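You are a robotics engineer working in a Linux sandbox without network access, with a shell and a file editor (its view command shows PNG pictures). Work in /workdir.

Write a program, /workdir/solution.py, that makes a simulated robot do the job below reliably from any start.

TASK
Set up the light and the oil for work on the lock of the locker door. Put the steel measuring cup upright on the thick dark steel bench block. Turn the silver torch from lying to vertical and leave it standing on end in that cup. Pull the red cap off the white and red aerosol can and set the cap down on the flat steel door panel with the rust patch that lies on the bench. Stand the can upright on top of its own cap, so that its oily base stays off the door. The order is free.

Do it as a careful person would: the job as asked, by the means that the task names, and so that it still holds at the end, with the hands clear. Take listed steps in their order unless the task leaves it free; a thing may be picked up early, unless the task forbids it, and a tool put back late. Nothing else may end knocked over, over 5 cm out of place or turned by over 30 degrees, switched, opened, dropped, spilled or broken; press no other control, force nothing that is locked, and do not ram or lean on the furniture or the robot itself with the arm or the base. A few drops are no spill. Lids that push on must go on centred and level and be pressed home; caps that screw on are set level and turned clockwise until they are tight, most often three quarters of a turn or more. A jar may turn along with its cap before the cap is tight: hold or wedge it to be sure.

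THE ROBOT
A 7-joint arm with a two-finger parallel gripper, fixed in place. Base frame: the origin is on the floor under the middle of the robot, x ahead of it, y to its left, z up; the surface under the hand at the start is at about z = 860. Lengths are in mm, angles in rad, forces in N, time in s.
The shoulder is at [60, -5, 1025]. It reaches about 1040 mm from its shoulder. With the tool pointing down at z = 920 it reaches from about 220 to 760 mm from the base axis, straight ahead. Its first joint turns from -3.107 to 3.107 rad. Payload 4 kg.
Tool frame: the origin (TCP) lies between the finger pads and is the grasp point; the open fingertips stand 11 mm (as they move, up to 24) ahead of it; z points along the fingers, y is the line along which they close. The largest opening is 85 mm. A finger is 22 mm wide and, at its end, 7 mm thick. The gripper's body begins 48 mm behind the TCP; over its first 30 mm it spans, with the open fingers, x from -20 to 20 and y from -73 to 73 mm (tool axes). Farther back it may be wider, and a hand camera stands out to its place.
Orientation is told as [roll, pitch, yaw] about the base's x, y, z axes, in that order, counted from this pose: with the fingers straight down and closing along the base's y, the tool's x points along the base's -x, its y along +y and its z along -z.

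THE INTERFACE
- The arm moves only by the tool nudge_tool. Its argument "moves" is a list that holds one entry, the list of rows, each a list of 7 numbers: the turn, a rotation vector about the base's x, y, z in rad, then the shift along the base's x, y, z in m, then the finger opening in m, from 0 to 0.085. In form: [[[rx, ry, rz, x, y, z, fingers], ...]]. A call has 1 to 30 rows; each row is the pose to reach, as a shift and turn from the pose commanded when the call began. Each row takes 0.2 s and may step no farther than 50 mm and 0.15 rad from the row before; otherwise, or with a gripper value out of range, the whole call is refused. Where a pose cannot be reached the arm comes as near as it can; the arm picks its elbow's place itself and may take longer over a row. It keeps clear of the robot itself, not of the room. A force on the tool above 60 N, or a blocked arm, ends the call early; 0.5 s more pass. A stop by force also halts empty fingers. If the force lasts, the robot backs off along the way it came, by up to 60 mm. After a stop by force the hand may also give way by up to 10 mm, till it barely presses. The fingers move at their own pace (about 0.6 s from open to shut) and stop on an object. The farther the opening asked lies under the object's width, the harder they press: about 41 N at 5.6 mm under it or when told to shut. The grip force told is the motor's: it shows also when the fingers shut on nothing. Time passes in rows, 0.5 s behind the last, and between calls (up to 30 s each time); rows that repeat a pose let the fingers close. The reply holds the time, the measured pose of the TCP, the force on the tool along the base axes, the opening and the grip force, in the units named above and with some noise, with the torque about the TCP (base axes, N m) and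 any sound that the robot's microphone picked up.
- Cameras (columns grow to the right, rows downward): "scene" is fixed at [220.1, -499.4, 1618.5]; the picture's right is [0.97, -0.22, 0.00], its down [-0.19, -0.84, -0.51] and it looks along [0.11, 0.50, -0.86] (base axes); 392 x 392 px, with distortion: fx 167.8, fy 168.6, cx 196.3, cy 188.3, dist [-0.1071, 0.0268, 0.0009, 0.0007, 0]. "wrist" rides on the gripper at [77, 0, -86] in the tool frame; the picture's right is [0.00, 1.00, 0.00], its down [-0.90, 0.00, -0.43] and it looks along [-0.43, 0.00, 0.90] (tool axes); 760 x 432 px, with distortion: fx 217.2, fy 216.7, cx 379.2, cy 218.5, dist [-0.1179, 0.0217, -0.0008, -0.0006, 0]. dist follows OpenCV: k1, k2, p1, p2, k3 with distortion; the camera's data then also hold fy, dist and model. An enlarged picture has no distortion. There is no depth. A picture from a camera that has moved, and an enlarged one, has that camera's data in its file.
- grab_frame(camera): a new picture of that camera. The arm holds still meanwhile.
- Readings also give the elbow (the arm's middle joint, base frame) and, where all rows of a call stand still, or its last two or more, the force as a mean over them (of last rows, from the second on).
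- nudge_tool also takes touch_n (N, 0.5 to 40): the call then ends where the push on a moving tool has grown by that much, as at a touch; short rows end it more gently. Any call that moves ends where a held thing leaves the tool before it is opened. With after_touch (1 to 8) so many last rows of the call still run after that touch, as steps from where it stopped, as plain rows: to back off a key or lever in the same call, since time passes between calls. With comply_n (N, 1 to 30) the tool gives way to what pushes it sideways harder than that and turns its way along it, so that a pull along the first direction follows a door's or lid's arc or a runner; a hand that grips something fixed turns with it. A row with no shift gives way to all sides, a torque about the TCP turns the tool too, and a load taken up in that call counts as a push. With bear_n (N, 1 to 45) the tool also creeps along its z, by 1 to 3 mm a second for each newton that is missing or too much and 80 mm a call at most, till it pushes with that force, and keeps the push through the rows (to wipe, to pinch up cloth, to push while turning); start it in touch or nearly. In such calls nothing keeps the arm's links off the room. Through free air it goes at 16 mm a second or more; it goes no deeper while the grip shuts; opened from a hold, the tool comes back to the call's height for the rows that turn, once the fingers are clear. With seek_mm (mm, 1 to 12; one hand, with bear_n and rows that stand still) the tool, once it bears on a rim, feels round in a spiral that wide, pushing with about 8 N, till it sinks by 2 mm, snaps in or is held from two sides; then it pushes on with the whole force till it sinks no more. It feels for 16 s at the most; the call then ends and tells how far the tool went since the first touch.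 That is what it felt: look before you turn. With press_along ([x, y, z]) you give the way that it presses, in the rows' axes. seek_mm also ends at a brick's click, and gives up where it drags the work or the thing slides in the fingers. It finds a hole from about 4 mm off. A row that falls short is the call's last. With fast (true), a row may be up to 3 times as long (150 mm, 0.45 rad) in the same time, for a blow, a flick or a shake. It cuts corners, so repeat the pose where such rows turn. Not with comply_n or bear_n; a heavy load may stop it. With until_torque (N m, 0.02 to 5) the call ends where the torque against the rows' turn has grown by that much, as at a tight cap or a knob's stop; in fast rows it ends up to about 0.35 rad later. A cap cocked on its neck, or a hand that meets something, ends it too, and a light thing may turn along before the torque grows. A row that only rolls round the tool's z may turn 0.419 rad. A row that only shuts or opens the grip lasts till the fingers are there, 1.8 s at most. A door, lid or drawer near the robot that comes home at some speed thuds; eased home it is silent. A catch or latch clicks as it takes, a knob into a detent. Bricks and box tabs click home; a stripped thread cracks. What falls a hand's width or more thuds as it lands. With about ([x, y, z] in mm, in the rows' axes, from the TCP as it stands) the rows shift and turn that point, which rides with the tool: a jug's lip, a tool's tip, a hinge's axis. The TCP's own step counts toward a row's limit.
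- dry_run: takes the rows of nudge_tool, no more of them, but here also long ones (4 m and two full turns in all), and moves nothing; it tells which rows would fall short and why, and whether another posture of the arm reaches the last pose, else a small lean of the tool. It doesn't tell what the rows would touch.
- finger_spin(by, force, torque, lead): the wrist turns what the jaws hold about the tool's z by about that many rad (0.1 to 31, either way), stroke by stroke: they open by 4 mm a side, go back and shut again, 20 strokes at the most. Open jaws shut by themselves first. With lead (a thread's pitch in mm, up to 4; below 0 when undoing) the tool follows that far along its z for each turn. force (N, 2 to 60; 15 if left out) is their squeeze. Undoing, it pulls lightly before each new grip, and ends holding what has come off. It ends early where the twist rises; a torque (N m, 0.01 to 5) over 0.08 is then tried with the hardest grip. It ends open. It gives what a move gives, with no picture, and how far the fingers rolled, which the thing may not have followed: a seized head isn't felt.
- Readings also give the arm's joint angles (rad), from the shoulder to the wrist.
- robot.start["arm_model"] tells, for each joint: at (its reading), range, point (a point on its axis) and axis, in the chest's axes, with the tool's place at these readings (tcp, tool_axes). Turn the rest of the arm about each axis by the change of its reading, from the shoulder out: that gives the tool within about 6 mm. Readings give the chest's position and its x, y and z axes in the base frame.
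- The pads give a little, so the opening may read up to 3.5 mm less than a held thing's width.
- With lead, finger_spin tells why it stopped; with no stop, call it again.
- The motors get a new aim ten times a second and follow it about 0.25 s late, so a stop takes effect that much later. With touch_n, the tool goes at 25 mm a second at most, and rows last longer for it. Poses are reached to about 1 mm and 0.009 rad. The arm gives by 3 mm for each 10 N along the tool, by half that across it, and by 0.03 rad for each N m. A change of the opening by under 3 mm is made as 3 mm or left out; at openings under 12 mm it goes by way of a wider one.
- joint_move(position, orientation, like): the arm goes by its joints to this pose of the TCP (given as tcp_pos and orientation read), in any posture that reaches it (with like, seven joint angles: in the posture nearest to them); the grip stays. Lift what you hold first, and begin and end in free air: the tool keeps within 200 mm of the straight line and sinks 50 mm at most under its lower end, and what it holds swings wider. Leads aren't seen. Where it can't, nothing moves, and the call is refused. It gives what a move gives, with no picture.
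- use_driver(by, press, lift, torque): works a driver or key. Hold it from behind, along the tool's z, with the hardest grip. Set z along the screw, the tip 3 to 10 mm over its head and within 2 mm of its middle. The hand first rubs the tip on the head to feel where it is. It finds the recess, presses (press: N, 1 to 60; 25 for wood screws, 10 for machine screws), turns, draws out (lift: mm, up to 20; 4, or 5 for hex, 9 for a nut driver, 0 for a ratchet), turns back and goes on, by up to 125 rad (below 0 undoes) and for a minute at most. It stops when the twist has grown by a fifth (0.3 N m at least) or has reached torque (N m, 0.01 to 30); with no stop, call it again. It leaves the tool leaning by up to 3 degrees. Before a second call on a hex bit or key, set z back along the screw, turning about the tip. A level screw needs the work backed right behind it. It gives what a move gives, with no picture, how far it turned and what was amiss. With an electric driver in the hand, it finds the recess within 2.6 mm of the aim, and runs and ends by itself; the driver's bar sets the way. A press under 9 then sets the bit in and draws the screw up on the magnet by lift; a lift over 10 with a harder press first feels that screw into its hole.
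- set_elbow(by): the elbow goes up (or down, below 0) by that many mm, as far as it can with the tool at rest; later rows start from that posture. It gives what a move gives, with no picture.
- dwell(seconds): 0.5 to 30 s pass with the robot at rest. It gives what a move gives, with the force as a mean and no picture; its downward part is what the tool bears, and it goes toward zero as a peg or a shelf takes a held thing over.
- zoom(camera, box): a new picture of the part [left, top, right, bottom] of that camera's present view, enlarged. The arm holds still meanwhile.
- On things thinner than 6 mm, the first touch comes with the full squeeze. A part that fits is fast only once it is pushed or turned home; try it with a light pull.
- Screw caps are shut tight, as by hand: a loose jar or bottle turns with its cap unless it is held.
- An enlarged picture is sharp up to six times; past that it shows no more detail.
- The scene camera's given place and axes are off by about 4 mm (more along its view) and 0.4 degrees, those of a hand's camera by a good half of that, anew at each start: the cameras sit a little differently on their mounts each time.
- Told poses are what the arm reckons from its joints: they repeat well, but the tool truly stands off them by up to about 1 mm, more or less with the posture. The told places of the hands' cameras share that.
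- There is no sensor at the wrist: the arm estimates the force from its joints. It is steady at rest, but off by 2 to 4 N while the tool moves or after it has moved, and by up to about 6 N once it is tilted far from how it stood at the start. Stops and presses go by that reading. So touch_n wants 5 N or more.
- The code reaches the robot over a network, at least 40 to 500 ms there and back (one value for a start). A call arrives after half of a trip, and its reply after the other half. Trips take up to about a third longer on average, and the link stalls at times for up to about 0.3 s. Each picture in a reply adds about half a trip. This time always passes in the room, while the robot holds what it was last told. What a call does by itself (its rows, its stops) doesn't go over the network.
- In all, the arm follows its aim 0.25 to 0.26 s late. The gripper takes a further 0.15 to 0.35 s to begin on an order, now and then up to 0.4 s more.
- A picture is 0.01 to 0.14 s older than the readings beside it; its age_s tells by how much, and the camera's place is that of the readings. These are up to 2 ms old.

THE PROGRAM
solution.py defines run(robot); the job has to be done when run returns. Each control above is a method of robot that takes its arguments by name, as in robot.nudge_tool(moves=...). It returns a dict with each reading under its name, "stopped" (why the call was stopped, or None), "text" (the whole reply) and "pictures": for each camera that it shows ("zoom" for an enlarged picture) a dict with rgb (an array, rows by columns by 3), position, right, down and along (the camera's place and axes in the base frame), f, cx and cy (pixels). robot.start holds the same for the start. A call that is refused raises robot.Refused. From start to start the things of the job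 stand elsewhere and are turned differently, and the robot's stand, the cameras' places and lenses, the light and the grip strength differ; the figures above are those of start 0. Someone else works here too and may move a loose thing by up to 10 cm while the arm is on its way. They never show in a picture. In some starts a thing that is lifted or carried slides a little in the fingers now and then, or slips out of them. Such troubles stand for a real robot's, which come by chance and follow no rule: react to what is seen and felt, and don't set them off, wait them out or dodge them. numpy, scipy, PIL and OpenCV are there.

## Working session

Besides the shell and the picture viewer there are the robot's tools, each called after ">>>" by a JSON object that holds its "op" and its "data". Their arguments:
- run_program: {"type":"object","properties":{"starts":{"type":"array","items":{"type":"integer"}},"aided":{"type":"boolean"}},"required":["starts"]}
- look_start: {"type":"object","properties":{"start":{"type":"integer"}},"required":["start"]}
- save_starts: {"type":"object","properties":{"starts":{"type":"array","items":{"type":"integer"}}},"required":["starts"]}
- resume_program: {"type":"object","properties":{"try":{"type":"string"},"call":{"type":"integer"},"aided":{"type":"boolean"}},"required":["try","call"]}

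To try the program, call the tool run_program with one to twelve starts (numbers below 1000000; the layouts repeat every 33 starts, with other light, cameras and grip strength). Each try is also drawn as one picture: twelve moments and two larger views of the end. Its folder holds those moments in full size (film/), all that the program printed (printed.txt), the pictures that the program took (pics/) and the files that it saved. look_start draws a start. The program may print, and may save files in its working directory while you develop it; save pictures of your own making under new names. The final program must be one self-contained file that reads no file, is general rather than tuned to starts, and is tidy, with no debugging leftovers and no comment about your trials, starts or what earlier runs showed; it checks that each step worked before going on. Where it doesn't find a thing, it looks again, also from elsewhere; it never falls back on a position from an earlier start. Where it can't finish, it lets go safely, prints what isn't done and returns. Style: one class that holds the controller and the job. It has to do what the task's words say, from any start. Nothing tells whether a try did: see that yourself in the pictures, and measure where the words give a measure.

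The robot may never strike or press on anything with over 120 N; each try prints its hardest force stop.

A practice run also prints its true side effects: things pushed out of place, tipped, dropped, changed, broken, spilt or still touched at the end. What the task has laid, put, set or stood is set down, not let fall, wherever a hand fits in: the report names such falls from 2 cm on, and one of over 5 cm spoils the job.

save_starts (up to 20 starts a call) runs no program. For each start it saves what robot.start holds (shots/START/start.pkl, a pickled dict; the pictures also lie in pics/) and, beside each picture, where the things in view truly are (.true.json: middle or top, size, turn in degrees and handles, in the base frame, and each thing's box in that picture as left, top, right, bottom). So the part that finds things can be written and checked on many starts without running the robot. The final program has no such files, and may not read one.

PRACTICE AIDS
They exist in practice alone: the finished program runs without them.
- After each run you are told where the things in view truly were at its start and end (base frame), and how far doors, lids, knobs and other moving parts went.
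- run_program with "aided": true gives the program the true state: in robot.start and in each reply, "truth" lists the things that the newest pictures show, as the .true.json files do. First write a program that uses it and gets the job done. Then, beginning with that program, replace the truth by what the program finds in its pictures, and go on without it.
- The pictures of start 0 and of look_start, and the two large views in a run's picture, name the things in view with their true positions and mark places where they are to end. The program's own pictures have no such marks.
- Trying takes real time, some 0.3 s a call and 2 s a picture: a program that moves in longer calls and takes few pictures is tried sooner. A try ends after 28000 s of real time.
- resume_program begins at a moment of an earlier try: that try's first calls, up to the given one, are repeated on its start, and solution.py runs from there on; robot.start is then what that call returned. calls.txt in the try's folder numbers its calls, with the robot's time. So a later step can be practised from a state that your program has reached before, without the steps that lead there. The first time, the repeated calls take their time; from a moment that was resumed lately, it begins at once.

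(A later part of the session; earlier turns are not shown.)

```bash
cd /workdir; cat > tab.py <<'E'
import pickle, json, glob, os
import numpy as np
for s in sorted(int(os.path.basename(p)) for p in glob.glob('shots/*')):
    d=pickle.load(open(f'shots/{s}/start.pkl','rb'))
    T={}
    for c in ('scene','wrist'):
        for t in json.load(open(f'shots/{s}/pics/000_{c}.true.json'))['things']:
            T.setdefault(t['name'],t).setdefault('cams',[]).append(c[0])
    p=d['pictures']
    print(s,'tcp',d['tcp_pos'],d['orientation'],'chest',d['chest position'],'scene',p['scene']['position'],p['scene']['f'],p['scene']['rgb'].shape,'wf',p['wrist']['f'],p['wrist']['rgb'].shape, d['joint angles'])
    for n,t in T.items():
        print('    %-24s'%n,t['centre'],t['size'],t['yaw'],t['tilt'],t['foot_top_z'],t.get('handles',''),''.join(t['cams']))
E
python3 tab.py
```

```text
0 tcp [405.4, 154.4, 1236.7] [0.0, 0.0, 0.0] chest [-0.2, -0.1, 1024.8] scene [ 220.1 -499.4 1618.5] 167.8 (392, 392, 3) wf 217.2 (432, 760, 3) [0.052, 0.237, -0.543, 1.004, 0.131, 1.93, 2.606]
    measuring cup            [434.0, -324.0, 886.0] [165.0, 78.0, 52.0] 158.0 0 [860.0, 912.0] [[388.0, -306.0, 910.0]] sw
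    steel bench block        [408.0, 73.0, 885.0] [160.0, 110.0, 50.0] 57.0 0 [860.0, 910.0]  sw
    torch                    [359.0, -523.0, 882.0] [167.0, 44.0, 44.0] 73.0 0 [860.0, 904.0] [[353.0, -546.0, 878.0]] sw
    penetrating oil can      [418.0, -86.0, 941.0] [66.0, 66.0, 162.0] -134.0 0 [860.0, 1021.0]  sw
    locker box door panel    [685.0, 76.0, 870.0] [307.0, 20.0, 201.0] -92.0 90 [860.0, 880.0]  sw
    lid                      [418.0, -86.0, 1013.0] [66.0, 66.0, 46.0] -134.0 0 [990.0, 1036.0]  sw
1 tcp [238.9, 290.9, 1236.7] [0.0, 0.0, 0.0] chest [-0.3, 0.1, 1024.7] scene [ 220.4  649.4 1458.5] 164.6 (392, 392, 3) wf 217.2 (432, 760, 3) [1.014, 0.105, 0.0, 1.131, 0.0, 1.904, 2.128]
    measuring cup            [574.0, 85.0, 886.0] [165.0, 78.0, 52.0] -159.0 0 [860.0, 912.0] [[529.0, 68.0, 910.0]] sw
    steel bench block        [227.0, 537.0, 885.0] [160.0, 110.0, 50.0] -46.0 0 [860.0, 910.0]  sw
    torch                    [751.0, -24.0, 882.0] [167.0, 44.0, 44.0] 126.0 0 [860.0, 904.0] [[765.0, -42.0, 878.0]] sw
    penetrating oil can      [504.0, 237.0, 941.0] [66.0, 66.0, 162.0] 72.0 0 [860.0, 1021.0]  sw
    locker box door panel    [501.0, 539.0, 870.0] [307.0, 20.0, 201.0] -47.0 90 [860.0, 880.0]  sw
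    lid                      [504.0, 237.0, 1013.0] [66.0, 66.0, 46.0] 72.0 0 [990.0, 1036.0]  sw
2 tcp [290.5, 238.5, 1236.6] [0.0, -0.001, 0.002] chest [-0.1, 0.1, 1025.1] scene [ 220.2  499.7 1618.3] 192.4 (392, 392, 3) wf 217.2 (432, 760, 3) [0.901, 0.079, 0.113, 1.162, -0.007, 1.899, 2.353]
    measuring cup            [511.0, 148.0, 886.0] [165.0, 78.0, 52.0] -65.0 0 [860.0, 912.0] [[531.0, 104.0, 910.0]] sw
    steel bench block        [124.0, 544.0, 885.0] [160.0, 110.0, 50.0] -118.0 0 [860.0, 910.0]  sw
    torch                    [794.0, -176.0, 882.0] [167.0, 44.0, 44.0] 44.0 0 [860.0, 904.0] [[778.0, -193.0, 878.0]] sw
    penetrating oil can      [409.0, 253.0, 941.0] [66.0, 66.0, 162.0] -62.0 0 [860.0, 1021.0]  sw
    locker box door panel    [466.0, 574.0, 870.0] [307.0, 20.0, 201.0] -47.0 90 [860.0, 880.0]  sw
    lid                      [409.0, 253.0, 1013.0] [66.0, 66.0, 46.0] -62.0 0 [990.0, 1036.0]  sw
3 tcp [348.1, -143.1, 1237.3] [0.0, -0.004, 0.002] chest [-0.1, -0.2, 1024.9] scene [ 220.3  649.3 1618.5] 177.2 (392, 392, 3) wf 217.2 (432, 760, 3) [-0.093, 0.047, 0.408, 1.197, -0.023, 1.897, -2.646]
    measuring cup            [524.0, 108.0, 886.0] [165.0, 78.0, 52.0] -147.0 0 [860.0, 912.0] [[483.0, 81.0, 910.0]] sw
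    steel bench block        [153.0, 464.0, 885.0] [160.0, 110.0, 50.0] 42.0 0 [860.0, 910.0]  sw
    torch                    [649.0, -89.0, 882.0] [167.0, 44.0, 44.0] 99.0 0 [860.0, 904.0] [[653.0, -112.0, 878.0]] sw
    penetrating oil can      [438.0, 223.0, 941.0] [66.0, 66.0, 162.0] 25.0 0 [860.0, 1021.0]  sw
    locker box door panel    [501.0, 539.0, 870.0] [307.0, 20.0, 201.0] -47.0 90 [860.0, 880.0]  sw
    lid                      [438.0, 223.0, 1013.0] [66.0, 66.0, 46.0] 25.0 0 [990.0, 1036.0]  sw
4 tcp [370.0, -66.2, 1237.3] [0.002, -0.002, 0.002] chest [0.2, -0.2, 1024.8] scene [ 220.4  499.9 1458.3] 152.7 (392, 392, 3) wf 217.2 (432, 760, 3) [0.281, 0.035, 0.532, 1.211, -0.021, 1.899, -2.896]
    measuring cup            [499.0, 121.0, 886.0] [165.0, 78.0, 52.0] 43.0 0 [860.0, 912.0] [[534.0, 154.0, 910.0]] sw
    steel bench block        [183.0, 554.0, 885.0] [160.0, 110.0, 50.0] 148.0 0 [860.0, 910.0]  sw
    torch                    [631.0, -32.0, 882.0] [167.0, 44.0, 44.0] 65.0 0 [860.0, 904.0] [[622.0, -53.0, 878.0]] sw
    penetrating oil can      [411.0, 212.0, 941.0] [66.0, 66.0, 162.0] 173.0 0 [860.0, 1021.0]  sw
    locker box door panel    [501.0, 539.0, 870.0] [307.0, 20.0, 201.0] -47.0 90 [860.0, 880.0]  sw
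    lid                      [411.0, 212.0, 1013.0] [66.0, 66.0, 46.0] 173.0 0 [990.0, 1036.0]  sw
5 tcp [358.6, -114.1, 1236.7] [0.001, 0.0, 0.0] chest [-0.0, -0.1, 1024.8] scene [  50.4  649.4 1618.5] 206.1 (392, 392, 3) wf 217.2 (432, 760, 3) [0.131, 0.044, 0.543, 1.206, -0.024, 1.899, -2.737]
    measuring cup            [499.0, 105.0, 886.0] [165.0, 78.0, 52.0] -102.0 0 [860.0, 912.0] [[489.0, 57.0, 910.0]] sw
    steel bench block        [172.0, 493.0, 885.0] [160.0, 110.0, 50.0] -104.0 0 [860.0, 910.0]  sw
    torch                    [784.0, -166.0, 882.0] [167.0, 44.0, 44.0] -58.0 0 [860.0, 904.0] [[771.0, -147.0, 878.0]] sw
    penetrating oil can      [416.0, 216.0, 941.0] [66.0, 66.0, 162.0] 3.0 0 [860.0, 1021.0]  sw
    locker box door panel    [466.0, 503.0, 870.0] [307.0, 20.0, 201.0] -47.0 90 [860.0, 880.0]  sw
    lid                      [416.0, 216.0, 1013.0] [66.0, 66.0, 46.0] 3.0 0 [990.0, 1036.0]  sw
6 tcp [423.0, 179.2, 1236.2] [-0.002, 0.002, -0.002] chest [0.1, -0.1, 1024.8] scene [  50.8  500.  1458.5] 167.4 (392, 392, 3) wf 217.2 (432, 760, 3) [0.243, 0.293, -0.354, 0.913, 0.11, 1.953, 2.597]
    measuring cup            [486.0, 269.0, 886.0] [165.0, 78.0, 52.0] -128.0 0 [860.0, 912.0] [[456.0, 231.0, 910.0]] sw
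    steel bench block        [195.0, 495.0, 885.0] [160.0, 110.0, 50.0] 180.0 0 [860.0, 910.0]  sw
    torch                    [707.0, -17.0, 882.0] [167.0, 44.0, 44.0] -143.0 0 [860.0, 904.0] [[725.0, -2.0, 878.0]] sw
    penetrating oil can      [316.0, 351.0, 941.0] [66.0, 66.0, 162.0] 74.0 0 [860.0, 1021.0]  sw
    locker box door panel    [466.0, 645.0, 870.0] [307.0, 20.0, 201.0] -47.0 90 [860.0, 880.0]  sw
    lid                      [316.0, 351.0, 1013.0] [66.0, 66.0, 46.0] 74.0 0 [990.0, 1036.0]  sw
7 tcp [196.6, 320.5, 1259.0] [0.0, -0.002, 0.003] chest [0.0, -0.1, 1024.7] scene [ 400.4 -649.  1459. ] 173.1 (392, 392, 3) wf 217.2 (432, 760, 3) [1.103, 0.148, -0.082, 1.005, 0.014, 1.988, 1.967]
    measuring cup            [548.0, 183.0, 886.0] [165.0, 78.0, 52.0] -130.0 0 [860.0, 912.0] [[516.0, 146.0, 910.0]] sw
    steel bench block        [267.0, 403.0, 885.0] [160.0, 110.0, 50.0] 29.0 0 [860.0, 910.0]  sw
    torch                    [759.0, -97.0, 882.0] [167.0, 44.0, 44.0] 125.0 0 [860.0, 904.0] [[773.0, -116.0, 878.0]] sw
    penetrating oil can      [429.0, 277.0, 941.0] [66.0, 66.0, 162.0] 23.0 0 [860.0, 1021.0]  sw
    locker box door panel    [501.0, 610.0, 870.0] [307.0, 20.0, 201.0] -47.0 90 [860.0, 880.0]  sw
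    lid                      [429.0, 277.0, 1013.0] [66.0, 66.0, 46.0] 23.0 0 [990.0, 1036.0]  sw
8 tcp [363.7, -95.4, 1235.8] [0.0, 0.004, -0.002] chest [0.0, -0.1, 1024.8] scene [ 400.3 -499.6 1458.4] 152.7 (392, 392, 3) wf 217.2 (432, 760, 3) [0.141, 0.042, 0.487, 1.208, -0.019, 1.899, -2.805]
    measuring cup            [486.0, -231.0, 886.0] [165.0, 78.0, 52.0] 8.0 0 [860.0, 912.0] [[534.0, -225.0, 910.0]] sw
    steel bench block        [582.0, 323.0, 885.0] [160.0, 110.0, 50.0] -112.0 0 [860.0, 910.0]  sw
    torch                    [464.0, -513.0, 882.0] [167.0, 44.0, 44.0] 114.0 0 [860.0, 904.0] [[474.0, -534.0, 878.0]] sw
    penetrating oil can      [446.0, -52.0, 941.0] [66.0, 66.0, 162.0] 74.0 0 [860.0, 1021.0]  sw
    locker box door panel    [785.0, 76.0, 870.0] [307.0, 20.0, 201.0] -92.0 90 [860.0, 880.0]  sw
    lid                      [446.0, -52.0, 1013.0] [66.0, 66.0, 46.0] 74.0 0 [990.0, 1036.0]  sw
9 tcp [314.6, 335.4, 1236.8] [0.002, 0.0, 0.001] chest [-0.2, 0.0, 1024.9] scene [ 400.4 -498.9 1459. ] 184.0 (392, 392, 3) wf 217.2 (432, 760, 3) [0.941, 0.316, 0.042, 0.859, -0.014, 1.967, 2.236]
    measuring cup            [442.0, 146.0, 886.0] [165.0, 78.0, 52.0] -117.0 0 [860.0, 912.0] [[419.0, 103.0, 910.0]] sw
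    steel bench block        [191.0, 372.0, 885.0] [160.0, 110.0, 50.0] 137.0 0 [860.0, 910.0]  sw
    torch                    [684.0, 12.0, 882.0] [167.0, 44.0, 44.0] -1.0 0 [860.0, 904.0] [[660.0, 12.0, 878.0]] sw
    penetrating oil can      [448.0, 359.0, 941.0] [66.0, 66.0, 162.0] 138.0 0 [860.0, 1021.0]  sw
    locker box door panel    [466.0, 574.0, 870.0] [307.0, 20.0, 201.0] -47.0 90 [860.0, 880.0]  sw
    lid                      [448.0, 359.0, 1013.0] [66.0, 66.0, 46.0] 138.0 0 [990.0, 1036.0]  sw
10 tcp [361.7, -103.6, 1236.5] [0.0, 0.0, 0.0] chest [0.0, -0.1, 1024.7] scene [ 220.5  649.5 1618.5] 173.0 (392, 392, 3) wf 217.2 (432, 760, 3) [0.159, 0.042, 0.536, 1.208, -0.023, 1.899, -2.773]
    measuring cup            [428.0, 110.0, 886.0] [165.0, 78.0, 52.0] 57.0 0 [860.0, 912.0] [[454.0, 151.0, 910.0]] sw
    steel bench block        [270.0, 392.0, 885.0] [160.0, 110.0, 50.0] -115.0 0 [860.0, 910.0]  sw
    torch                    [534.0, 2.0, 882.0] [167.0, 44.0, 44.0] 23.0 0 [860.0, 904.0] [[513.0, -8.0, 878.0]] sw
    penetrating oil can      [274.0, 192.0, 941.0] [66.0, 66.0, 162.0] 31.0 0 [860.0, 1021.0]  sw
    locker box door panel    [395.0, 574.0, 870.0] [307.0, 20.0, 201.0] -47.0 90 [860.0, 880.0]  sw
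    lid                      [274.0, 192.0, 1013.0] [66.0, 66.0, 46.0] 31.0 0 [990.0, 1036.0]  sw
11 tcp [342.6, 306.6, 1236.6] [0.0, 0.0, 0.002] chest [0.2, -0.1, 1024.8] scene [ 399.9 -649.  1458.8] 193.3 (392, 392, 3) wf 217.2 (432, 760, 3) [0.871, 0.304, 0.082, 0.876, -0.026, 1.962, 2.34]
    measuring cup            [535.0, 195.0, 886.0] [165.0, 78.0, 52.0] -138.0 0 [860.0, 912.0] [[498.0, 163.0, 910.0]] sw
    steel bench block        [199.0, 358.0, 885.0] [160.0, 110.0, 50.0] 135.0 0 [860.0, 910.0]  sw
    torch                    [695.0, -36.0, 882.0] [167.0, 44.0, 44.0] 27.0 0 [860.0, 904.0] [[675.0, -47.0, 878.0]] sw
    penetrating oil can      [414.0, 214.0, 941.0] [66.0, 66.0, 162.0] -110.0 0 [860.0, 1021.0]  sw
    locker box door panel    [466.0, 574.0, 870.0] [307.0, 20.0, 201.0] -47.0 90 [860.0, 880.0]  sw
    lid                      [414.0, 214.0, 1013.0] [66.0, 66.0, 46.0] -110.0 0 [990.0, 1036.0]  sw
    spare locker key         [562.0, 371.0, 862.0] [68.0, 22.0, 4.0] 25.0 0 [860.0, 864.0]  sw
12 tcp [271.5, 260.6, 1268.6] [0.0, 0.0, 0.0] chest [-0.0, 0.2, 1024.8] scene [ 220.5 -499.1 1618.7] 204.7 (392, 392, 3) wf 217.2 (432, 760, 3) [0.902, 0.124, 0.021, 1.0, -0.003, 2.018, 2.26]
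    measuring cup            [530.0, 160.0, 886.0] [165.0, 78.0, 52.0] -169.0 0 [860.0, 912.0] [[483.0, 151.0, 910.0]] sw
    steel bench block        [216.0, 506.0, 885.0] [160.0, 110.0, 50.0] -36.0 0 [860.0, 910.0]  sw
    torch                    [764.0, -111.0, 882.0] [167.0, 44.0, 44.0] -177.0 0 [860.0, 904.0] [[788.0, -109.0, 878.0]] sw
    penetrating oil can      [366.0, 315.0, 941.0] [66.0, 66.0, 162.0] 41.0 0 [860.0, 1021.0]  sw
    locker box door panel    [466.0, 574.0, 870.0] [307.0, 20.0, 201.0] -47.0 90 [860.0, 880.0]  sw
    lid                      [366.0, 315.0, 1013.0] [66.0, 66.0, 46.0] 41.0 0 [990.0, 1036.0]  sw
13 tcp [365.6, 87.8, 1237.0] [0.0, -0.002, 0.002] chest [0.1, 0.1, 1024.8] scene [ 399.8  649.4 1458.4] 152.7 (392, 392, 3) wf 217.2 (432, 760, 3) [2.239, -0.393, 1.312, 1.222, 0.419, 1.99, 2.374]
    measuring cup            [562.0, 193.0, 886.0] [165.0, 78.0, 52.0] -90.0 0 [860.0, 912.0] [[562.0, 144.0, 910.0]] sw
    steel bench block        [121.0, 568.0, 885.0] [160.0, 110.0, 50.0] 86.0 0 [860.0, 910.0]  sw
    torch                    [689.0, -37.0, 882.0] [167.0, 44.0, 44.0] 53.0 0 [860.0, 904.0] [[676.0, -56.0, 878.0]] sw
    penetrating oil can      [378.0, 261.0, 941.0] [66.0, 66.0, 162.0] 25.0 0 [860.0, 1021.0]  sw
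    locker box door panel    [466.0, 574.0, 870.0] [307.0, 20.0, 201.0] -47.0 90 [860.0, 880.0]  sw
    lid                      [378.0, 261.0, 1013.0] [66.0, 66.0, 46.0] 25.0 0 [990.0, 1036.0]  sw
14 tcp [267.5, 263.9, 1277.8] [0.002, -0.002, 0.0] chest [0.1, -0.1, 1024.7] scene [ 400.   649.7 1458.3] 152.7 (392, 392, 3) wf 217.2 (432, 760, 3) [1.004, 0.131, 0.133, 0.958, -0.019, 2.051, 2.262]
    measuring cup            [593.0, 157.0, 886.0] [165.0, 78.0, 52.0] -57.0 0 [860.0, 912.0] [[619.0, 116.0, 910.0]] sw
    steel bench block        [269.0, 327.0, 885.0] [160.0, 110.0, 50.0] -124.0 0 [860.0, 910.0]  sw
    torch                    [798.0, -141.0, 882.0] [167.0, 44.0, 44.0] 123.0 0 [860.0, 904.0] [[811.0, -160.0, 878.0]] sw
    penetrating oil can      [344.0, 204.0, 941.0] [66.0, 66.0, 162.0] -23.0 0 [860.0, 1021.0]  sw
    locker box door panel    [466.0, 574.0, 870.0] [307.0, 20.0, 201.0] -47.0 90 [860.0, 880.0]  sw
    lid                      [344.0, 204.0, 1013.0] [66.0, 66.0, 46.0] -23.0 0 [990.0, 1036.0]  sw
15 tcp [286.1, 243.9, 1236.7] [0.0, 0.0, 0.002] chest [0.1, 0.1, 1024.7] scene [ 399.8  499.7 1618.3] 211.2 (392, 392, 3) wf 217.2 (432, 760, 3) [0.86, 0.084, 0.047, 1.157, -0.003, 1.901, 2.328]
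    measuring cup            [366.0, 184.0, 886.0] [165.0, 78.0, 52.0] 129.0 0 [860.0, 912.0] [[335.0, 222.0, 910.0]] sw
    steel bench block        [236.0, 352.0, 885.0] [160.0, 110.0, 50.0] 145.0 0 [860.0, 910.0]  sw
    torch                    [743.0, -20.0, 882.0] [167.0, 44.0, 44.0] -139.0 0 [860.0, 904.0] [[760.0, -4.0, 878.0]] sw
    penetrating oil can      [448.0, 324.0, 941.0] [66.0, 66.0, 162.0] 113.0 0 [860.0, 1021.0]  sw
    locker box door panel    [430.0, 610.0, 870.0] [307.0, 20.0, 201.0] -47.0 90 [860.0, 880.0]  sw
    lid                      [448.0, 324.0, 1013.0] [66.0, 66.0, 46.0] 113.0 0 [990.0, 1036.0]  sw
16 tcp [427.4, 170.5, 1236.7] [0.0, -0.002, -0.002] chest [-0.2, -0.1, 1024.9] scene [  50.8  499.9 1458.5] 175.7 (392, 392, 3) wf 217.2 (432, 760, 3) [0.197, 0.295, -0.391, 0.911, 0.12, 1.951, 2.613]
    measuring cup            [522.0, 175.0, 886.0] [165.0, 78.0, 52.0] 43.0 0 [860.0, 912.0] [[558.0, 209.0, 910.0]] sw
    steel bench block        [203.0, 452.0, 885.0] [160.0, 110.0, 50.0] -29.0 0 [860.0, 910.0]  sw
    torch                    [703.0, 43.0, 882.0] [167.0, 44.0, 44.0] -31.0 0 [860.0, 904.0] [[683.0, 54.0, 878.0]] sw
    penetrating oil can      [365.0, 232.0, 941.0] [66.0, 66.0, 162.0] 0.0 0 [860.0, 1021.0]  sw
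    locker box door panel    [430.0, 610.0, 870.0] [307.0, 20.0, 201.0] -47.0 90 [860.0, 880.0]  sw
    lid                      [365.0, 232.0, 1013.0] [66.0, 66.0, 46.0] 0.0 0 [990.0, 1036.0]  sw
17 tcp [376.2, -15.0, 1236.5] [0.0, -0.002, 0.0] chest [0.1, 0.0, 1024.9] scene [ 220.4  499.6 1618.4] 165.5 (392, 392, 3) wf 217.2 (432, 760, 3) [1.918, -0.414, 1.279, 1.227, 0.436, 2.0, 2.67]
    measuring cup            [517.0, 97.0, 886.0] [165.0, 78.0, 52.0] 77.0 0 [860.0, 912.0] [[528.0, 145.0, 910.0]] sw
    steel bench block        [121.0, 441.0, 885.0] [160.0, 110.0, 50.0] -38.0 0 [860.0, 910.0]  sw
    torch                    [744.0, -203.0, 882.0] [167.0, 44.0, 44.0] -176.0 0 [860.0, 904.0] [[767.0, -201.0, 878.0]] sw
    penetrating oil can      [361.0, 367.0, 941.0] [66.0, 66.0, 162.0] -177.0 0 [860.0, 1021.0]  sw
    locker box door panel    [466.0, 504.0, 870.0] [307.0, 20.0, 201.0] -47.0 90 [860.0, 880.0]  sw
    lid                      [361.0, 367.0, 1013.0] [66.0, 66.0, 46.0] -177.0 0 [990.0, 1036.0]  sw
18 tcp [70.6, 369.3, 1237.0] [0.0, 0.002, 0.002] chest [0.0, 0.3, 1024.8] scene [  50.5  499.7 1458.3] 184.3 (392, 392, 3) wf 217.2 (432, 760, 3) [1.407, 0.183, -0.178, 1.042, 0.033, 1.918, 1.571]
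    measuring cup            [412.0, 269.0, 886.0] [165.0, 78.0, 52.0] 145.0 0 [860.0, 912.0] [[373.0, 297.0, 910.0]] sw
    steel bench block        [83.0, 573.0, 885.0] [160.0, 110.0, 50.0] 50.0 0 [860.0, 910.0]  sw
    torch                    [735.0, -69.0, 882.0] [167.0, 44.0, 44.0] -77.0 0 [860.0, 904.0] [[729.0, -47.0, 878.0]] sw
    penetrating oil can      [508.0, 383.0, 941.0] [66.0, 66.0, 162.0] 23.0 0 [860.0, 1021.0]  sw
    locker box door panel    [466.0, 645.0, 870.0] [307.0, 20.0, 201.0] -47.0 90 [860.0, 880.0]  sw
    lid                      [508.0, 383.0, 1013.0] [66.0, 66.0, 46.0] 23.0 0 [990.0, 1036.0]  sw
19 tcp [288.6, 241.2, 1257.4] [0.0, 0.0, 0.0] chest [0.1, 0.1, 1024.8] scene [  50.7  649.5 1458.7] 187.3 (392, 392, 3) wf 217.2 (432, 760, 3) [0.82, 0.103, 0.016, 1.065, -0.002, 1.976, 2.337]
    measuring cup            [393.0, 121.0, 886.0] [165.0, 78.0, 52.0] 61.0 0 [860.0, 912.0] [[417.0, 164.0, 910.0]] sw
    steel bench block        [125.0, 385.0, 885.0] [160.0, 110.0, 50.0] 161.0 0 [860.0, 910.0]  sw
    torch                    [677.0, -163.0, 882.0] [167.0, 44.0, 44.0] -10.0 0 [860.0, 904.0] [[654.0, -160.0, 878.0]] sw
    penetrating oil can      [360.0, 317.0, 941.0] [66.0, 66.0, 162.0] -151.0 0 [860.0, 1021.0]  sw
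    locker box door panel    [395.0, 574.0, 870.0] [307.0, 20.0, 201.0] -47.0 90 [860.0, 880.0]  sw
    lid                      [360.0, 317.0, 1013.0] [66.0, 66.0, 46.0] -151.0 0 [990.0, 1036.0]  sw
20 tcp [145.3, 346.8, 1236.0] [-0.002, 0.0, 0.0] chest [-0.0, -0.0, 1024.8] scene [ 220.2  499.8 1618.3] 225.8 (392, 392, 3) wf 217.2 (432, 760, 3) [1.351, 0.145, 0.03, 1.087, -0.003, 1.911, 1.819]
    measuring cup            [403.0, 166.0, 886.0] [165.0, 78.0, 52.0] 103.0 0 [860.0, 912.0] [[392.0, 214.0, 910.0]] sw
    steel bench block        [86.0, 532.0, 885.0] [160.0, 110.0, 50.0] 35.0 0 [860.0, 910.0]  sw
    torch                    [610.0, 67.0, 882.0] [167.0, 44.0, 44.0] -28.0 0 [860.0, 904.0] [[589.0, 77.0, 878.0]] sw
    penetrating oil can      [298.0, 497.0, 941.0] [66.0, 66.0, 162.0] -86.0 0 [860.0, 1021.0]  sw
    locker box door panel    [431.0, 609.0, 870.0] [307.0, 20.0, 201.0] -47.0 90 [860.0, 880.0]  sw
    lid                      [298.0, 497.0, 1013.0] [66.0, 66.0, 46.0] -86.0 0 [990.0, 1036.0]  sw
21 tcp [286.3, 242.8, 1236.6] [-0.004, 0.0, 0.002] chest [-0.0, 0.1, 1024.7] scene [ 220.5  499.6 1458.4] 174.8 (392, 392, 3) wf 217.2 (432, 760, 3) [0.831, 0.084, 0.016, 1.157, 0.0, 1.902, 2.328]
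    measuring cup            [345.0, 223.0, 886.0] [165.0, 78.0, 52.0] -45.0 0 [860.0, 912.0] [[380.0, 189.0, 910.0]] sw
    steel bench block        [199.0, 444.0, 885.0] [160.0, 110.0, 50.0] -40.0 0 [860.0, 910.0]  sw
    torch                    [557.0, 23.0, 882.0] [167.0, 44.0, 44.0] -97.0 0 [860.0, 904.0] [[559.0, 46.0, 878.0]] sw
    penetrating oil can      [484.0, 160.0, 941.0] [66.0, 66.0, 162.0] -66.0 0 [860.0, 1021.0]  sw
    locker box door panel    [431.0, 539.0, 870.0] [307.0, 20.0, 201.0] -47.0 90 [860.0, 880.0]  sw
    lid                      [484.0, 160.0, 1013.0] [66.0, 66.0, 46.0] -66.0 0 [990.0, 1036.0]  sw
22 tcp [376.7, -3.5, 1237.0] [0.002, -0.002, -0.002] chest [-0.1, -0.1, 1024.8] scene [  50.6  649.6 1618.6] 235.0 (392, 392, 3) wf 217.2 (432, 760, 3) [1.946, -0.401, 1.292, 1.227, 0.426, 1.993, 2.648]
    measuring cup            [541.0, 78.0, 886.0] [165.0, 78.0, 52.0] -112.0 0 [860.0, 912.0] [[523.0, 33.0, 910.0]] sw
    steel bench block        [240.0, 315.0, 885.0] [160.0, 110.0, 50.0] 112.0 0 [860.0, 910.0]  sw
    torch                    [674.0, -64.0, 882.0] [167.0, 44.0, 44.0] -33.0 0 [860.0, 904.0] [[654.0, -52.0, 878.0]] sw
    penetrating oil can      [413.0, 267.0, 941.0] [66.0, 66.0, 162.0] -40.0 0 [860.0, 1021.0]  sw
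    locker box door panel    [395.0, 574.0, 870.0] [307.0, 20.0, 201.0] -47.0 90 [860.0, 880.0]  sw
    lid                      [413.0, 267.0, 1013.0] [66.0, 66.0, 46.0] -40.0 0 [990.0, 1036.0]  sw
23 tcp [355.5, 124.7, 1236.7] [-0.002, 0.0, 0.0] chest [0.0, 0.0, 1024.9] scene [  50.4  500.  1458.4] 152.7 (392, 392, 3) wf 217.2 (432, 760, 3) [0.236, 0.061, -0.178, 1.183, 0.012, 1.899, 2.731]
    measuring cup            [460.0, 148.0, 886.0] [165.0, 78.0, 52.0] 30.0 0 [860.0, 912.0] [[502.0, 172.0, 910.0]] sw
    steel bench block        [62.0, 519.0, 885.0] [160.0, 110.0, 50.0] -70.0 0 [860.0, 910.0]  sw
    torch                    [575.0, -42.0, 882.0] [167.0, 44.0, 44.0] 116.0 0 [860.0, 904.0] [[586.0, -62.0, 878.0]] sw
    penetrating oil can      [274.0, 248.0, 941.0] [66.0, 66.0, 162.0] 69.0 0 [860.0, 1021.0]  sw
    locker box door panel    [395.0, 574.0, 870.0] [307.0, 20.0, 201.0] -47.0 90 [860.0, 880.0]  sw
    lid                      [274.0, 248.0, 1013.0] [66.0, 66.0, 46.0] 69.0 0 [990.0, 1036.0]  sw
24 tcp [375.1, 29.8, 1236.8] [0.002, -0.002, 0.002] chest [0.3, 0.1, 1024.9] scene [  50.6  499.7 1618.5] 201.7 (392, 392, 3) wf 217.2 (432, 760, 3) [2.023, -0.367, 1.33, 1.227, 0.389, 1.976, 2.592]
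    measuring cup            [492.0, 110.0, 886.0] [165.0, 78.0, 52.0] -57.0 0 [860.0, 912.0] [[519.0, 69.0, 910.0]] sw
    steel bench block        [172.0, 460.0, 885.0] [160.0, 110.0, 50.0] -49.0 0 [860.0, 910.0]  sw
    torch                    [716.0, -90.0, 882.0] [167.0, 44.0, 44.0] -73.0 0 [860.0, 904.0] [[709.0, -68.0, 878.0]] sw
    penetrating oil can      [337.0, 350.0, 941.0] [66.0, 66.0, 162.0] -106.0 0 [860.0, 1021.0]  sw
    locker box door panel    [430.0, 610.0, 870.0] [307.0, 20.0, 201.0] -47.0 90 [860.0, 880.0]  sw
    lid                      [337.0, 350.0, 1013.0] [66.0, 66.0, 46.0] -106.0 0 [990.0, 1036.0]  sw
25 tcp [371.4, 61.2, 1236.2] [0.0, 0.0, 0.002] chest [-0.1, -0.1, 1024.8] scene [ 220.4  649.5 1458.5] 152.7 (392, 392, 3) wf 217.2 (432, 760, 3) [2.166, -0.412, 1.288, 1.225, 0.436, 2.0, 2.431]
    measuring cup            [477.0, 186.0, 886.0] [165.0, 78.0, 52.0] 42.0 0 [860.0, 912.0] [[513.0, 218.0, 910.0]] sw
    steel bench block        [153.0, 548.0, 885.0] [160.0, 110.0, 50.0] -123.0 0 [860.0, 910.0]  sw
    torch                    [798.0, -99.0, 882.0] [167.0, 44.0, 44.0] -175.0 0 [860.0, 904.0] [[821.0, -96.0, 878.0]] sw
    penetrating oil can      [476.0, 381.0, 941.0] [66.0, 66.0, 162.0] -154.0 0 [860.0, 1021.0]  sw
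    locker box door panel    [501.0, 610.0, 870.0] [307.0, 20.0, 201.0] -47.0 90 [860.0, 880.0]  sw
    lid                      [476.0, 381.0, 1013.0] [66.0, 66.0, 46.0] -154.0 0 [990.0, 1036.0]  sw
26 tcp [218.6, -306.9, 1237.2] [-0.002, -0.003, 0.0] chest [0.0, -0.1, 1024.9] scene [ 399.8 -499.5 1618.4] 183.7 (392, 392, 3) wf 217.2 (432, 760, 3) [-0.778, 0.11, 0.389, 1.131, -0.045, 1.904, -1.993]
    measuring cup            [361.0, -311.0, 886.0] [165.0, 78.0, 52.0] -71.0 0 [860.0, 912.0] [[377.0, -357.0, 910.0]] sw
    steel bench block        [334.0, -106.0, 885.0] [160.0, 110.0, 50.0] 87.0 0 [860.0, 910.0]  sw
    torch                    [430.0, -552.0, 882.0] [167.0, 44.0, 44.0] -51.0 0 [860.0, 904.0] [[415.0, -535.0, 878.0]] sw
    penetrating oil can      [425.0, 62.0, 941.0] [66.0, 66.0, 162.0] -27.0 0 [860.0, 1021.0]  sw
    locker box door panel    [685.0, 76.0, 870.0] [307.0, 20.0, 201.0] -92.0 90 [860.0, 880.0]  sw
    lid                      [425.0, 62.0, 1013.0] [66.0, 66.0, 46.0] -27.0 0 [990.0, 1036.0]  sw
27 tcp [43.5, 373.0, 1237.0] [0.0, 0.0, 0.0] chest [-0.1, 0.1, 1024.9] scene [ 220.1  499.8 1618.3] 171.9 (392, 392, 3) wf 217.2 (432, 760, 3) [1.237, 0.223, -0.541, 1.018, 0.122, 1.929, 1.417]
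    measuring cup            [362.0, 250.0, 886.0] [165.0, 78.0, 52.0] 139.0 0 [860.0, 912.0] [[325.0, 281.0, 910.0]] sw
    steel bench block        [56.0, 553.0, 885.0] [160.0, 110.0, 50.0] -166.0 0 [860.0, 910.0]  sw
    torch                    [643.0, -15.0, 882.0] [167.0, 44.0, 44.0] 26.0 0 [860.0, 904.0] [[622.0, -26.0, 878.0]] sw
    penetrating oil can      [346.0, 439.0, 941.0] [66.0, 66.0, 162.0] -71.0 0 [860.0, 1021.0]  sw
    locker box door panel    [430.0, 610.0, 870.0] [307.0, 20.0, 201.0] -47.0 90 [860.0, 880.0]  sw
    lid                      [346.0, 439.0, 1013.0] [66.0, 66.0, 46.0] -71.0 0 [990.0, 1036.0]  sw
28 tcp [374.0, 44.9, 1236.7] [0.002, -0.002, 0.002] chest [-0.2, 0.1, 1024.8] scene [ 400.1 -649.  1458.8] 231.7 (392, 392, 3) wf 217.2 (432, 760, 3) [1.965, -0.215, 1.503, 1.227, 0.227, 1.918, 2.758]
    measuring cup            [508.0, 89.0, 886.0] [165.0, 78.0, 52.0] 62.0 0 [860.0, 912.0] [[530.0, 132.0, 910.0]] sw
    steel bench block        [150.0, 412.0, 885.0] [160.0, 110.0, 50.0] 53.0 0 [860.0, 910.0]  sw
    torch                    [750.0, -128.0, 882.0] [167.0, 44.0, 44.0] 33.0 0 [860.0, 904.0] [[730.0, -142.0, 878.0]] sw
    penetrating oil can      [348.0, 142.0, 941.0] [66.0, 66.0, 162.0] 77.0 0 [860.0, 1021.0]  sw
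    locker box door panel    [466.0, 504.0, 870.0] [307.0, 20.0, 201.0] -47.0 90 [860.0, 880.0]  sw
    lid                      [348.0, 142.0, 1013.0] [66.0, 66.0, 46.0] 77.0 0 [990.0, 1036.0]  sw
29 tcp [420.2, 186.1, 1236.0] [0.0, 0.002, 0.003] chest [-0.1, -0.0, 1024.9] scene [ 400.   499.8 1618.3] 180.3 (392, 392, 3) wf 217.2 (432, 760, 3) [0.262, 0.295, -0.354, 0.913, 0.108, 1.953, 2.583]
    measuring cup            [428.0, 204.0, 886.0] [165.0, 78.0, 52.0] 61.0 0 [860.0, 912.0] [[451.0, 247.0, 910.0]] sw
    steel bench block        [58.0, 596.0, 885.0] [160.0, 110.0, 50.0] 136.0 0 [860.0, 910.0]  sw
    torch                    [503.0, 99.0, 882.0] [167.0, 44.0, 44.0] 54.0 0 [860.0, 904.0] [[490.0, 80.0, 878.0]] sw
    penetrating oil can      [387.0, 376.0, 941.0] [66.0, 66.0, 162.0] 63.0 0 [860.0, 1021.0]  sw
    locker box door panel    [430.0, 610.0, 870.0] [307.0, 20.0, 201.0] -47.0 90 [860.0, 880.0]  sw
    lid                      [387.0, 376.0, 1013.0] [66.0, 66.0, 46.0] 63.0 0 [990.0, 1036.0]  sw
    spare locker key         [527.0, 407.0, 862.0] [68.0, 22.0, 4.0] 25.0 0 [860.0, 864.0]  sw
30 tcp [257.6, 274.3, 1264.8] [0.0, -0.002, 0.0] chest [0.2, 0.2, 1024.8] scene [  50.8 -499.2 1459.1] 193.3 (392, 392, 3) wf 217.2 (432, 760, 3) [0.944, 0.126, 0.002, 1.012, 0.0, 2.004, 2.199]
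    measuring cup            [519.0, 135.0, 886.0] [165.0, 78.0, 52.0] 134.0 0 [860.0, 912.0] [[485.0, 170.0, 910.0]] sw
    steel bench block        [391.0, 371.0, 885.0] [160.0, 110.0, 50.0] 96.0 0 [860.0, 910.0]  sw
    torch                    [721.0, 59.0, 882.0] [167.0, 44.0, 44.0] -134.0 0 [860.0, 904.0] [[736.0, 76.0, 878.0]] sw
    penetrating oil can      [590.0, 255.0, 941.0] [66.0, 66.0, 162.0] -106.0 0 [860.0, 1021.0]  sw
    locker box door panel    [537.0, 574.0, 870.0] [307.0, 20.0, 201.0] -47.0 90 [860.0, 880.0]  sw
    lid                      [590.0, 255.0, 1013.0] [66.0, 66.0, 46.0] -106.0 0 [990.0, 1036.0]  sw
31 tcp [296.6, 351.3, 1237.2] [0.0, -0.002, -0.002] chest [-0.1, -0.0, 1024.9] scene [ 399.9  499.8 1458.3] 152.7 (392, 392, 3) wf 217.2 (432, 760, 3) [0.99, 0.323, 0.026, 0.845, -0.009, 1.972, 2.171]
    measuring cup            [396.0, 81.0, 886.0] [165.0, 78.0, 52.0] 118.0 0 [860.0, 912.0] [[373.0, 124.0, 910.0]] sw
    steel bench block        [85.0, 436.0, 885.0] [160.0, 110.0, 50.0] 102.0 0 [860.0, 910.0]  sw
    torch                    [714.0, -31.0, 882.0] [167.0, 44.0, 44.0] 139.0 0 [860.0, 904.0] [[732.0, -46.0, 878.0]] sw
    penetrating oil can      [304.0, 201.0, 941.0] [66.0, 66.0, 162.0] -86.0 0 [860.0, 1021.0]  sw
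    locker box door panel    [431.0, 539.0, 870.0] [307.0, 20.0, 201.0] -47.0 90 [860.0, 880.0]  sw
    lid                      [304.0, 201.0, 1013.0] [66.0, 66.0, 46.0] -86.0 0 [990.0, 1036.0]  sw
    spare locker key         [527.0, 336.0, 862.0] [68.0, 22.0, 4.0] 25.0 0 [860.0, 864.0]  sw
32 tcp [197.3, 319.6, 1236.6] [0.0, 0.0, 0.0] chest [-0.1, -0.1, 1024.8] scene [ 399.9  649.5 1618.4] 214.1 (392, 392, 3) wf 217.2 (432, 760, 3) [1.248, 0.119, 0.106, 1.117, -0.014, 1.908, 1.997]
    measuring cup            [464.0, 112.0, 886.0] [165.0, 78.0, 52.0] 119.0 0 [860.0, 912.0] [[441.0, 155.0, 910.0]] sw
    steel bench block        [170.0, 540.0, 885.0] [160.0, 110.0, 50.0] -57.0 0 [860.0, 910.0]  sw
    torch                    [628.0, 19.0, 882.0] [167.0, 44.0, 44.0] -179.0 0 [860.0, 904.0] [[651.0, 20.0, 878.0]] sw
    penetrating oil can      [311.0, 245.0, 941.0] [66.0, 66.0, 162.0] 137.0 0 [860.0, 1021.0]  sw
    locker box door panel    [466.0, 574.0, 870.0] [307.0, 20.0, 201.0] -47.0 90 [860.0, 880.0]  sw
    lid                      [311.0, 245.0, 1013.0] [66.0, 66.0, 46.0] 137.0 0 [990.0, 1036.0]  sw
```

```bash
cd /workdir; mkdir -p v; cat > mont.py <<'E'
import sys, cv2, numpy as np
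def mont(paths, cols, out, scale=1.0, labels=None):
    ims=[cv2.imread(p) if isinstance(p,str) else p for p in paths]
    ims=[cv2.resize(i,None,fx=scale,fy=scale,interpolation=cv2.INTER_AREA if scale<1 else cv2.INTER_CUBIC) for i in ims]
    h=max(i.shape[0] for i in ims); w=max(i.shape[1] for i in ims)
    rows=(len(ims)+cols-1)//cols
    M=np.zeros((rows*h,cols*w,3),np.uint8)
    for k,i in enumerate(ims):
        i=i.copy()
        if labels: cv2.putText(i,str(labels[k]),(4,16),cv2.FONT_HERSHEY_SIMPLEX,0.5,(0,255,255),1,cv2.LINE_AA)
        M[k//cols*h:k//cols*h+i.shape[0],k%cols*w:k%cols*w+i.shape[1]]=i
    cv2.imwrite(out,M)
E
python3 -c "
from mont import *
mont([f'shots/{s}/pics/000_wrist.png' for s in range(0,6)],2,'v/a.png',1,list(range(6)))
mont([f'shots/{s}/pics/000_scene.png' for s in range(0,12)],4,'v/b.png',1,list(range(12)))
"
```

```text
(no output)
```

View /workdir/v/a.png

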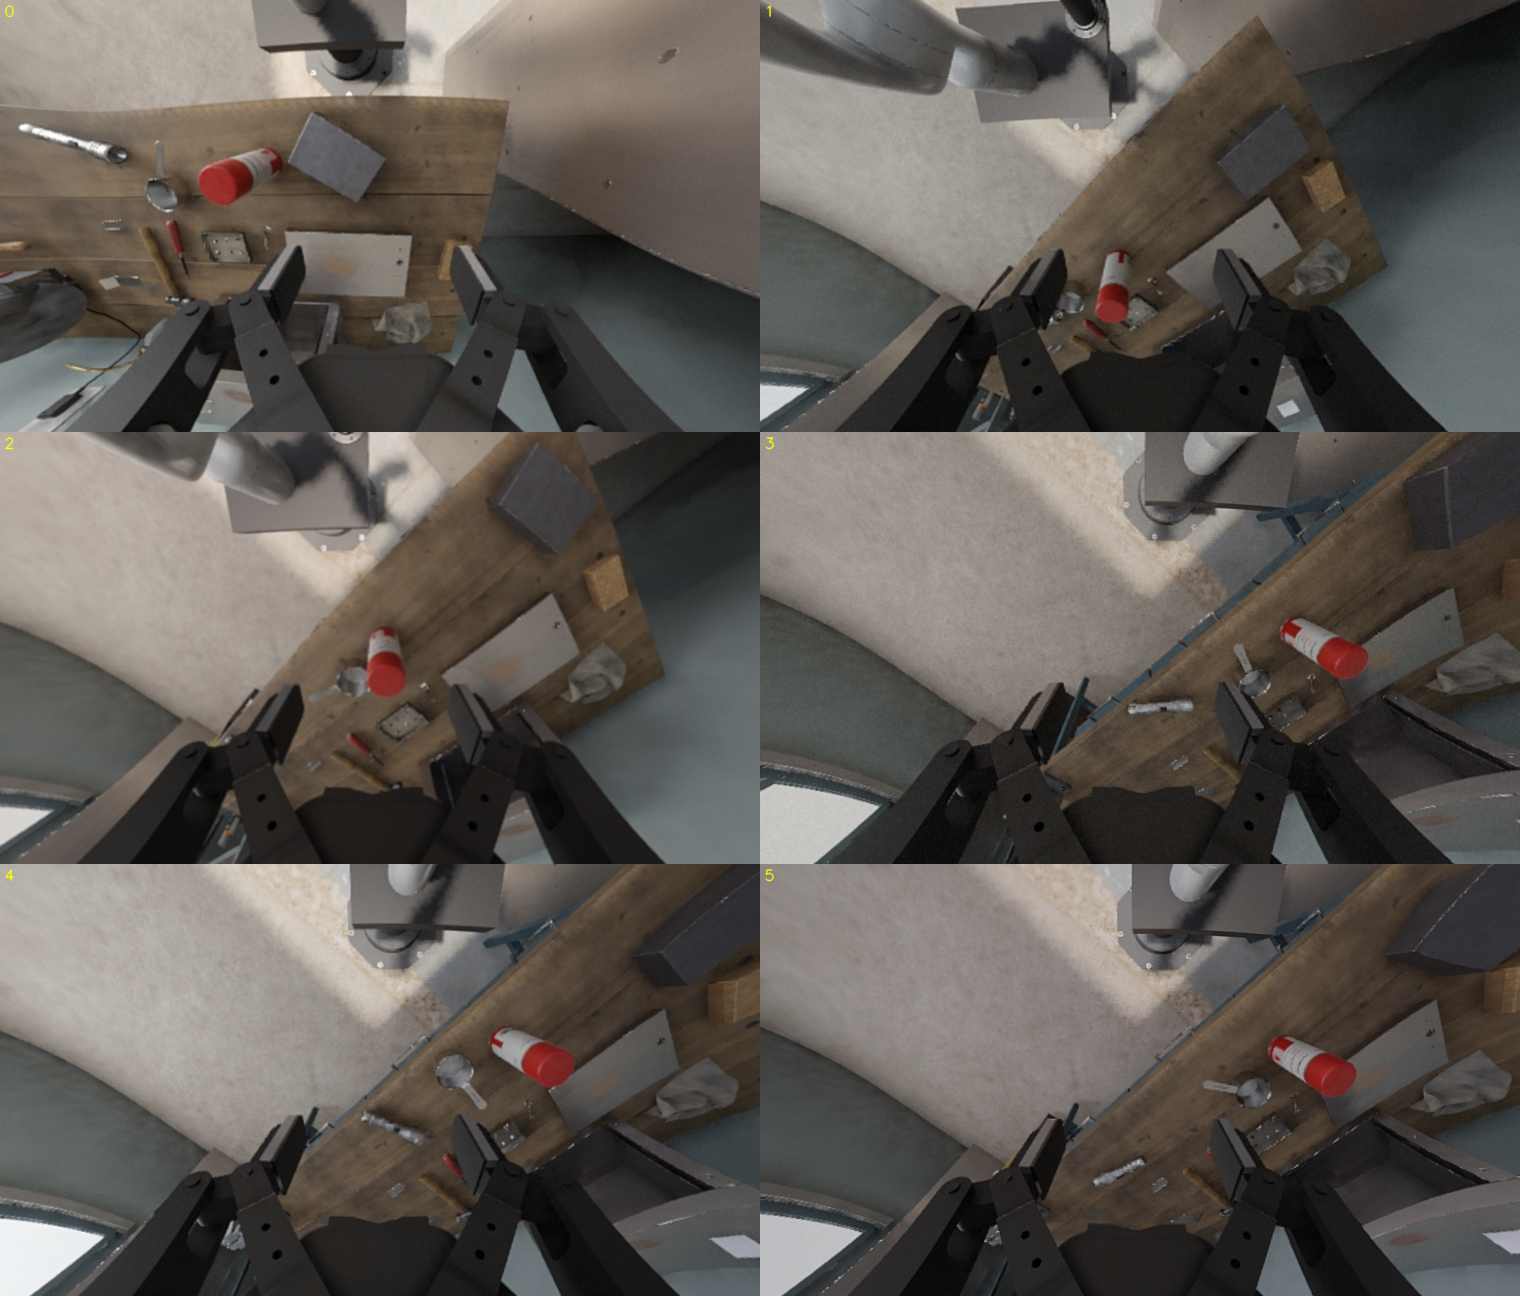

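View /workdir/v/b.png

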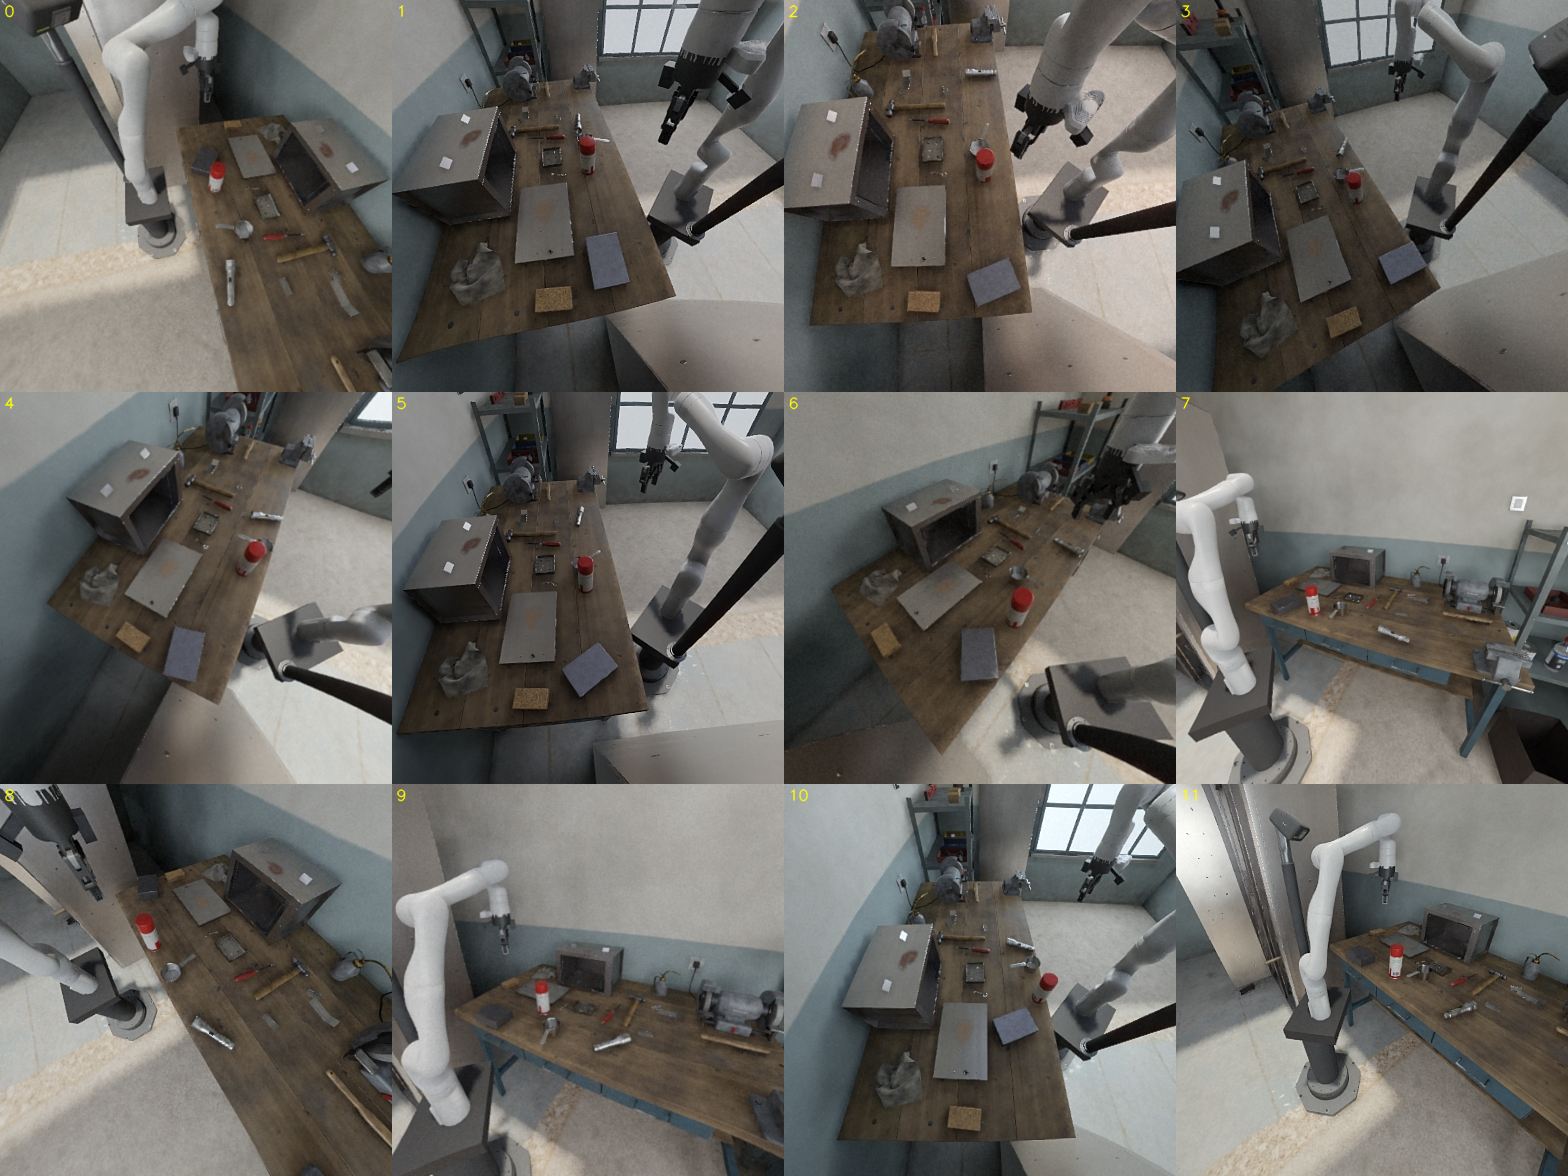

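```bash
cd /workdir; cat > solution.py <<'E'
import numpy as np, time, os, pickle
from scipy.spatial.transform import Rotation as Rot
R0=np.diag([-1.,1,-1])
def Rof(r): return Rot.from_euler('xyz',r['orientation']).as_matrix()@R0
def rpy(R): return list(Rot.from_matrix(R@R0).as_euler('xyz'))
def tool(yaw,tilt=0):
    return Rot.from_euler('z',yaw).as_matrix()@Rot.from_euler('y',-tilt).as_matrix()@R0
class C:
    def __init__(s,robot):
        s.r=robot; s.last=robot.start; s.w=85
    def move(s,p,R=None,w=None,step=40,**k):
        p0=np.array(s.last['tcp_pos']); Ra=Rof(s.last)
        if R is None: R=Ra
        if w is not None: s.w=w
        rv=Rot.from_matrix(R@Ra.T).as_rotvec(); d=np.array(p)-p0
        n=int(max(1,np.ceil(np.linalg.norm(d)/step),np.ceil(np.linalg.norm(rv)/0.13)))
        rows=[[*(rv*i/n),*(d*i/n/1000),s.w/1000] for i in range(1,n+1)]
        s.last=s.r.nudge_tool(moves=[[[float(x) for x in r] for r in rows]],**k)
        print('move',np.round(p),s.last['text'].replace('\n',' | '), list(s.last['pictures']))
        return s.last
def run(robot):
    print(os.getcwd(), os.listdir('.'))
    c=C(robot)
    T={t['name']:t for t in robot.start['truth']}
    print(robot.start['truth'])
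    def zoom(cam,P,half):
        g=robot.grab_frame(camera=cam); p=g['pictures'][cam]
        d=np.array(P)-p['position']; x,y=d@p['right']/(d@p['along']),d@p['down']/(d@p['along'])
        r2=x*x+y*y;k=1+p['dist'][0]*r2+p['dist'][1]*r2*r2
        u,v=p['cx']+p['f']*x*k,p['cy']+p['fy']*y*k
        z=robot.zoom(camera=cam,box=[int(u-half),int(v-half),int(u+half),int(v+half)])
        print(z['text']); q=z['pictures']['zoom']; print({a:(b if a!='rgb' else b.shape) for a,b in q.items()})
    for n in ['torch','measuring cup','penetrating oil can']:
        P=np.array(T[n]['centre'])
        c.move([P[0],P[1],1120],tool(0))
        zoom('wrist',P,80)
    P=np.array(T['lid']['centre'])
    zoom('scene',T['penetrating oil can']['centre'],25)
    zoom('scene',T['measuring cup']['centre'],25)
    zoom('scene',T['torch']['centre'],30)
    print(robot.dry_run(moves=[[[0,0,0,0.5,0,0,0.085]]]))
    c.move([P[0],P[1],1060],tool(0))
    c.move([P[0],P[1],1015],tool(0))
    c.move([P[0],P[1],1015],tool(0),w=55)
    print(robot.dwell(seconds=1)['text'])
    for i in range(6):
        c.move([P[0],P[1],1015+8*(i+1)],tool(0),step=4)
    zoom('scene',T['penetrating oil can']['centre'],25)
    c.move([P[0],P[1],1120],tool(0),step=20)
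    zoom('scene',T['penetrating oil can']['centre'],25)
    print(c.last['truth'])
E
```

```text
(no output)
```

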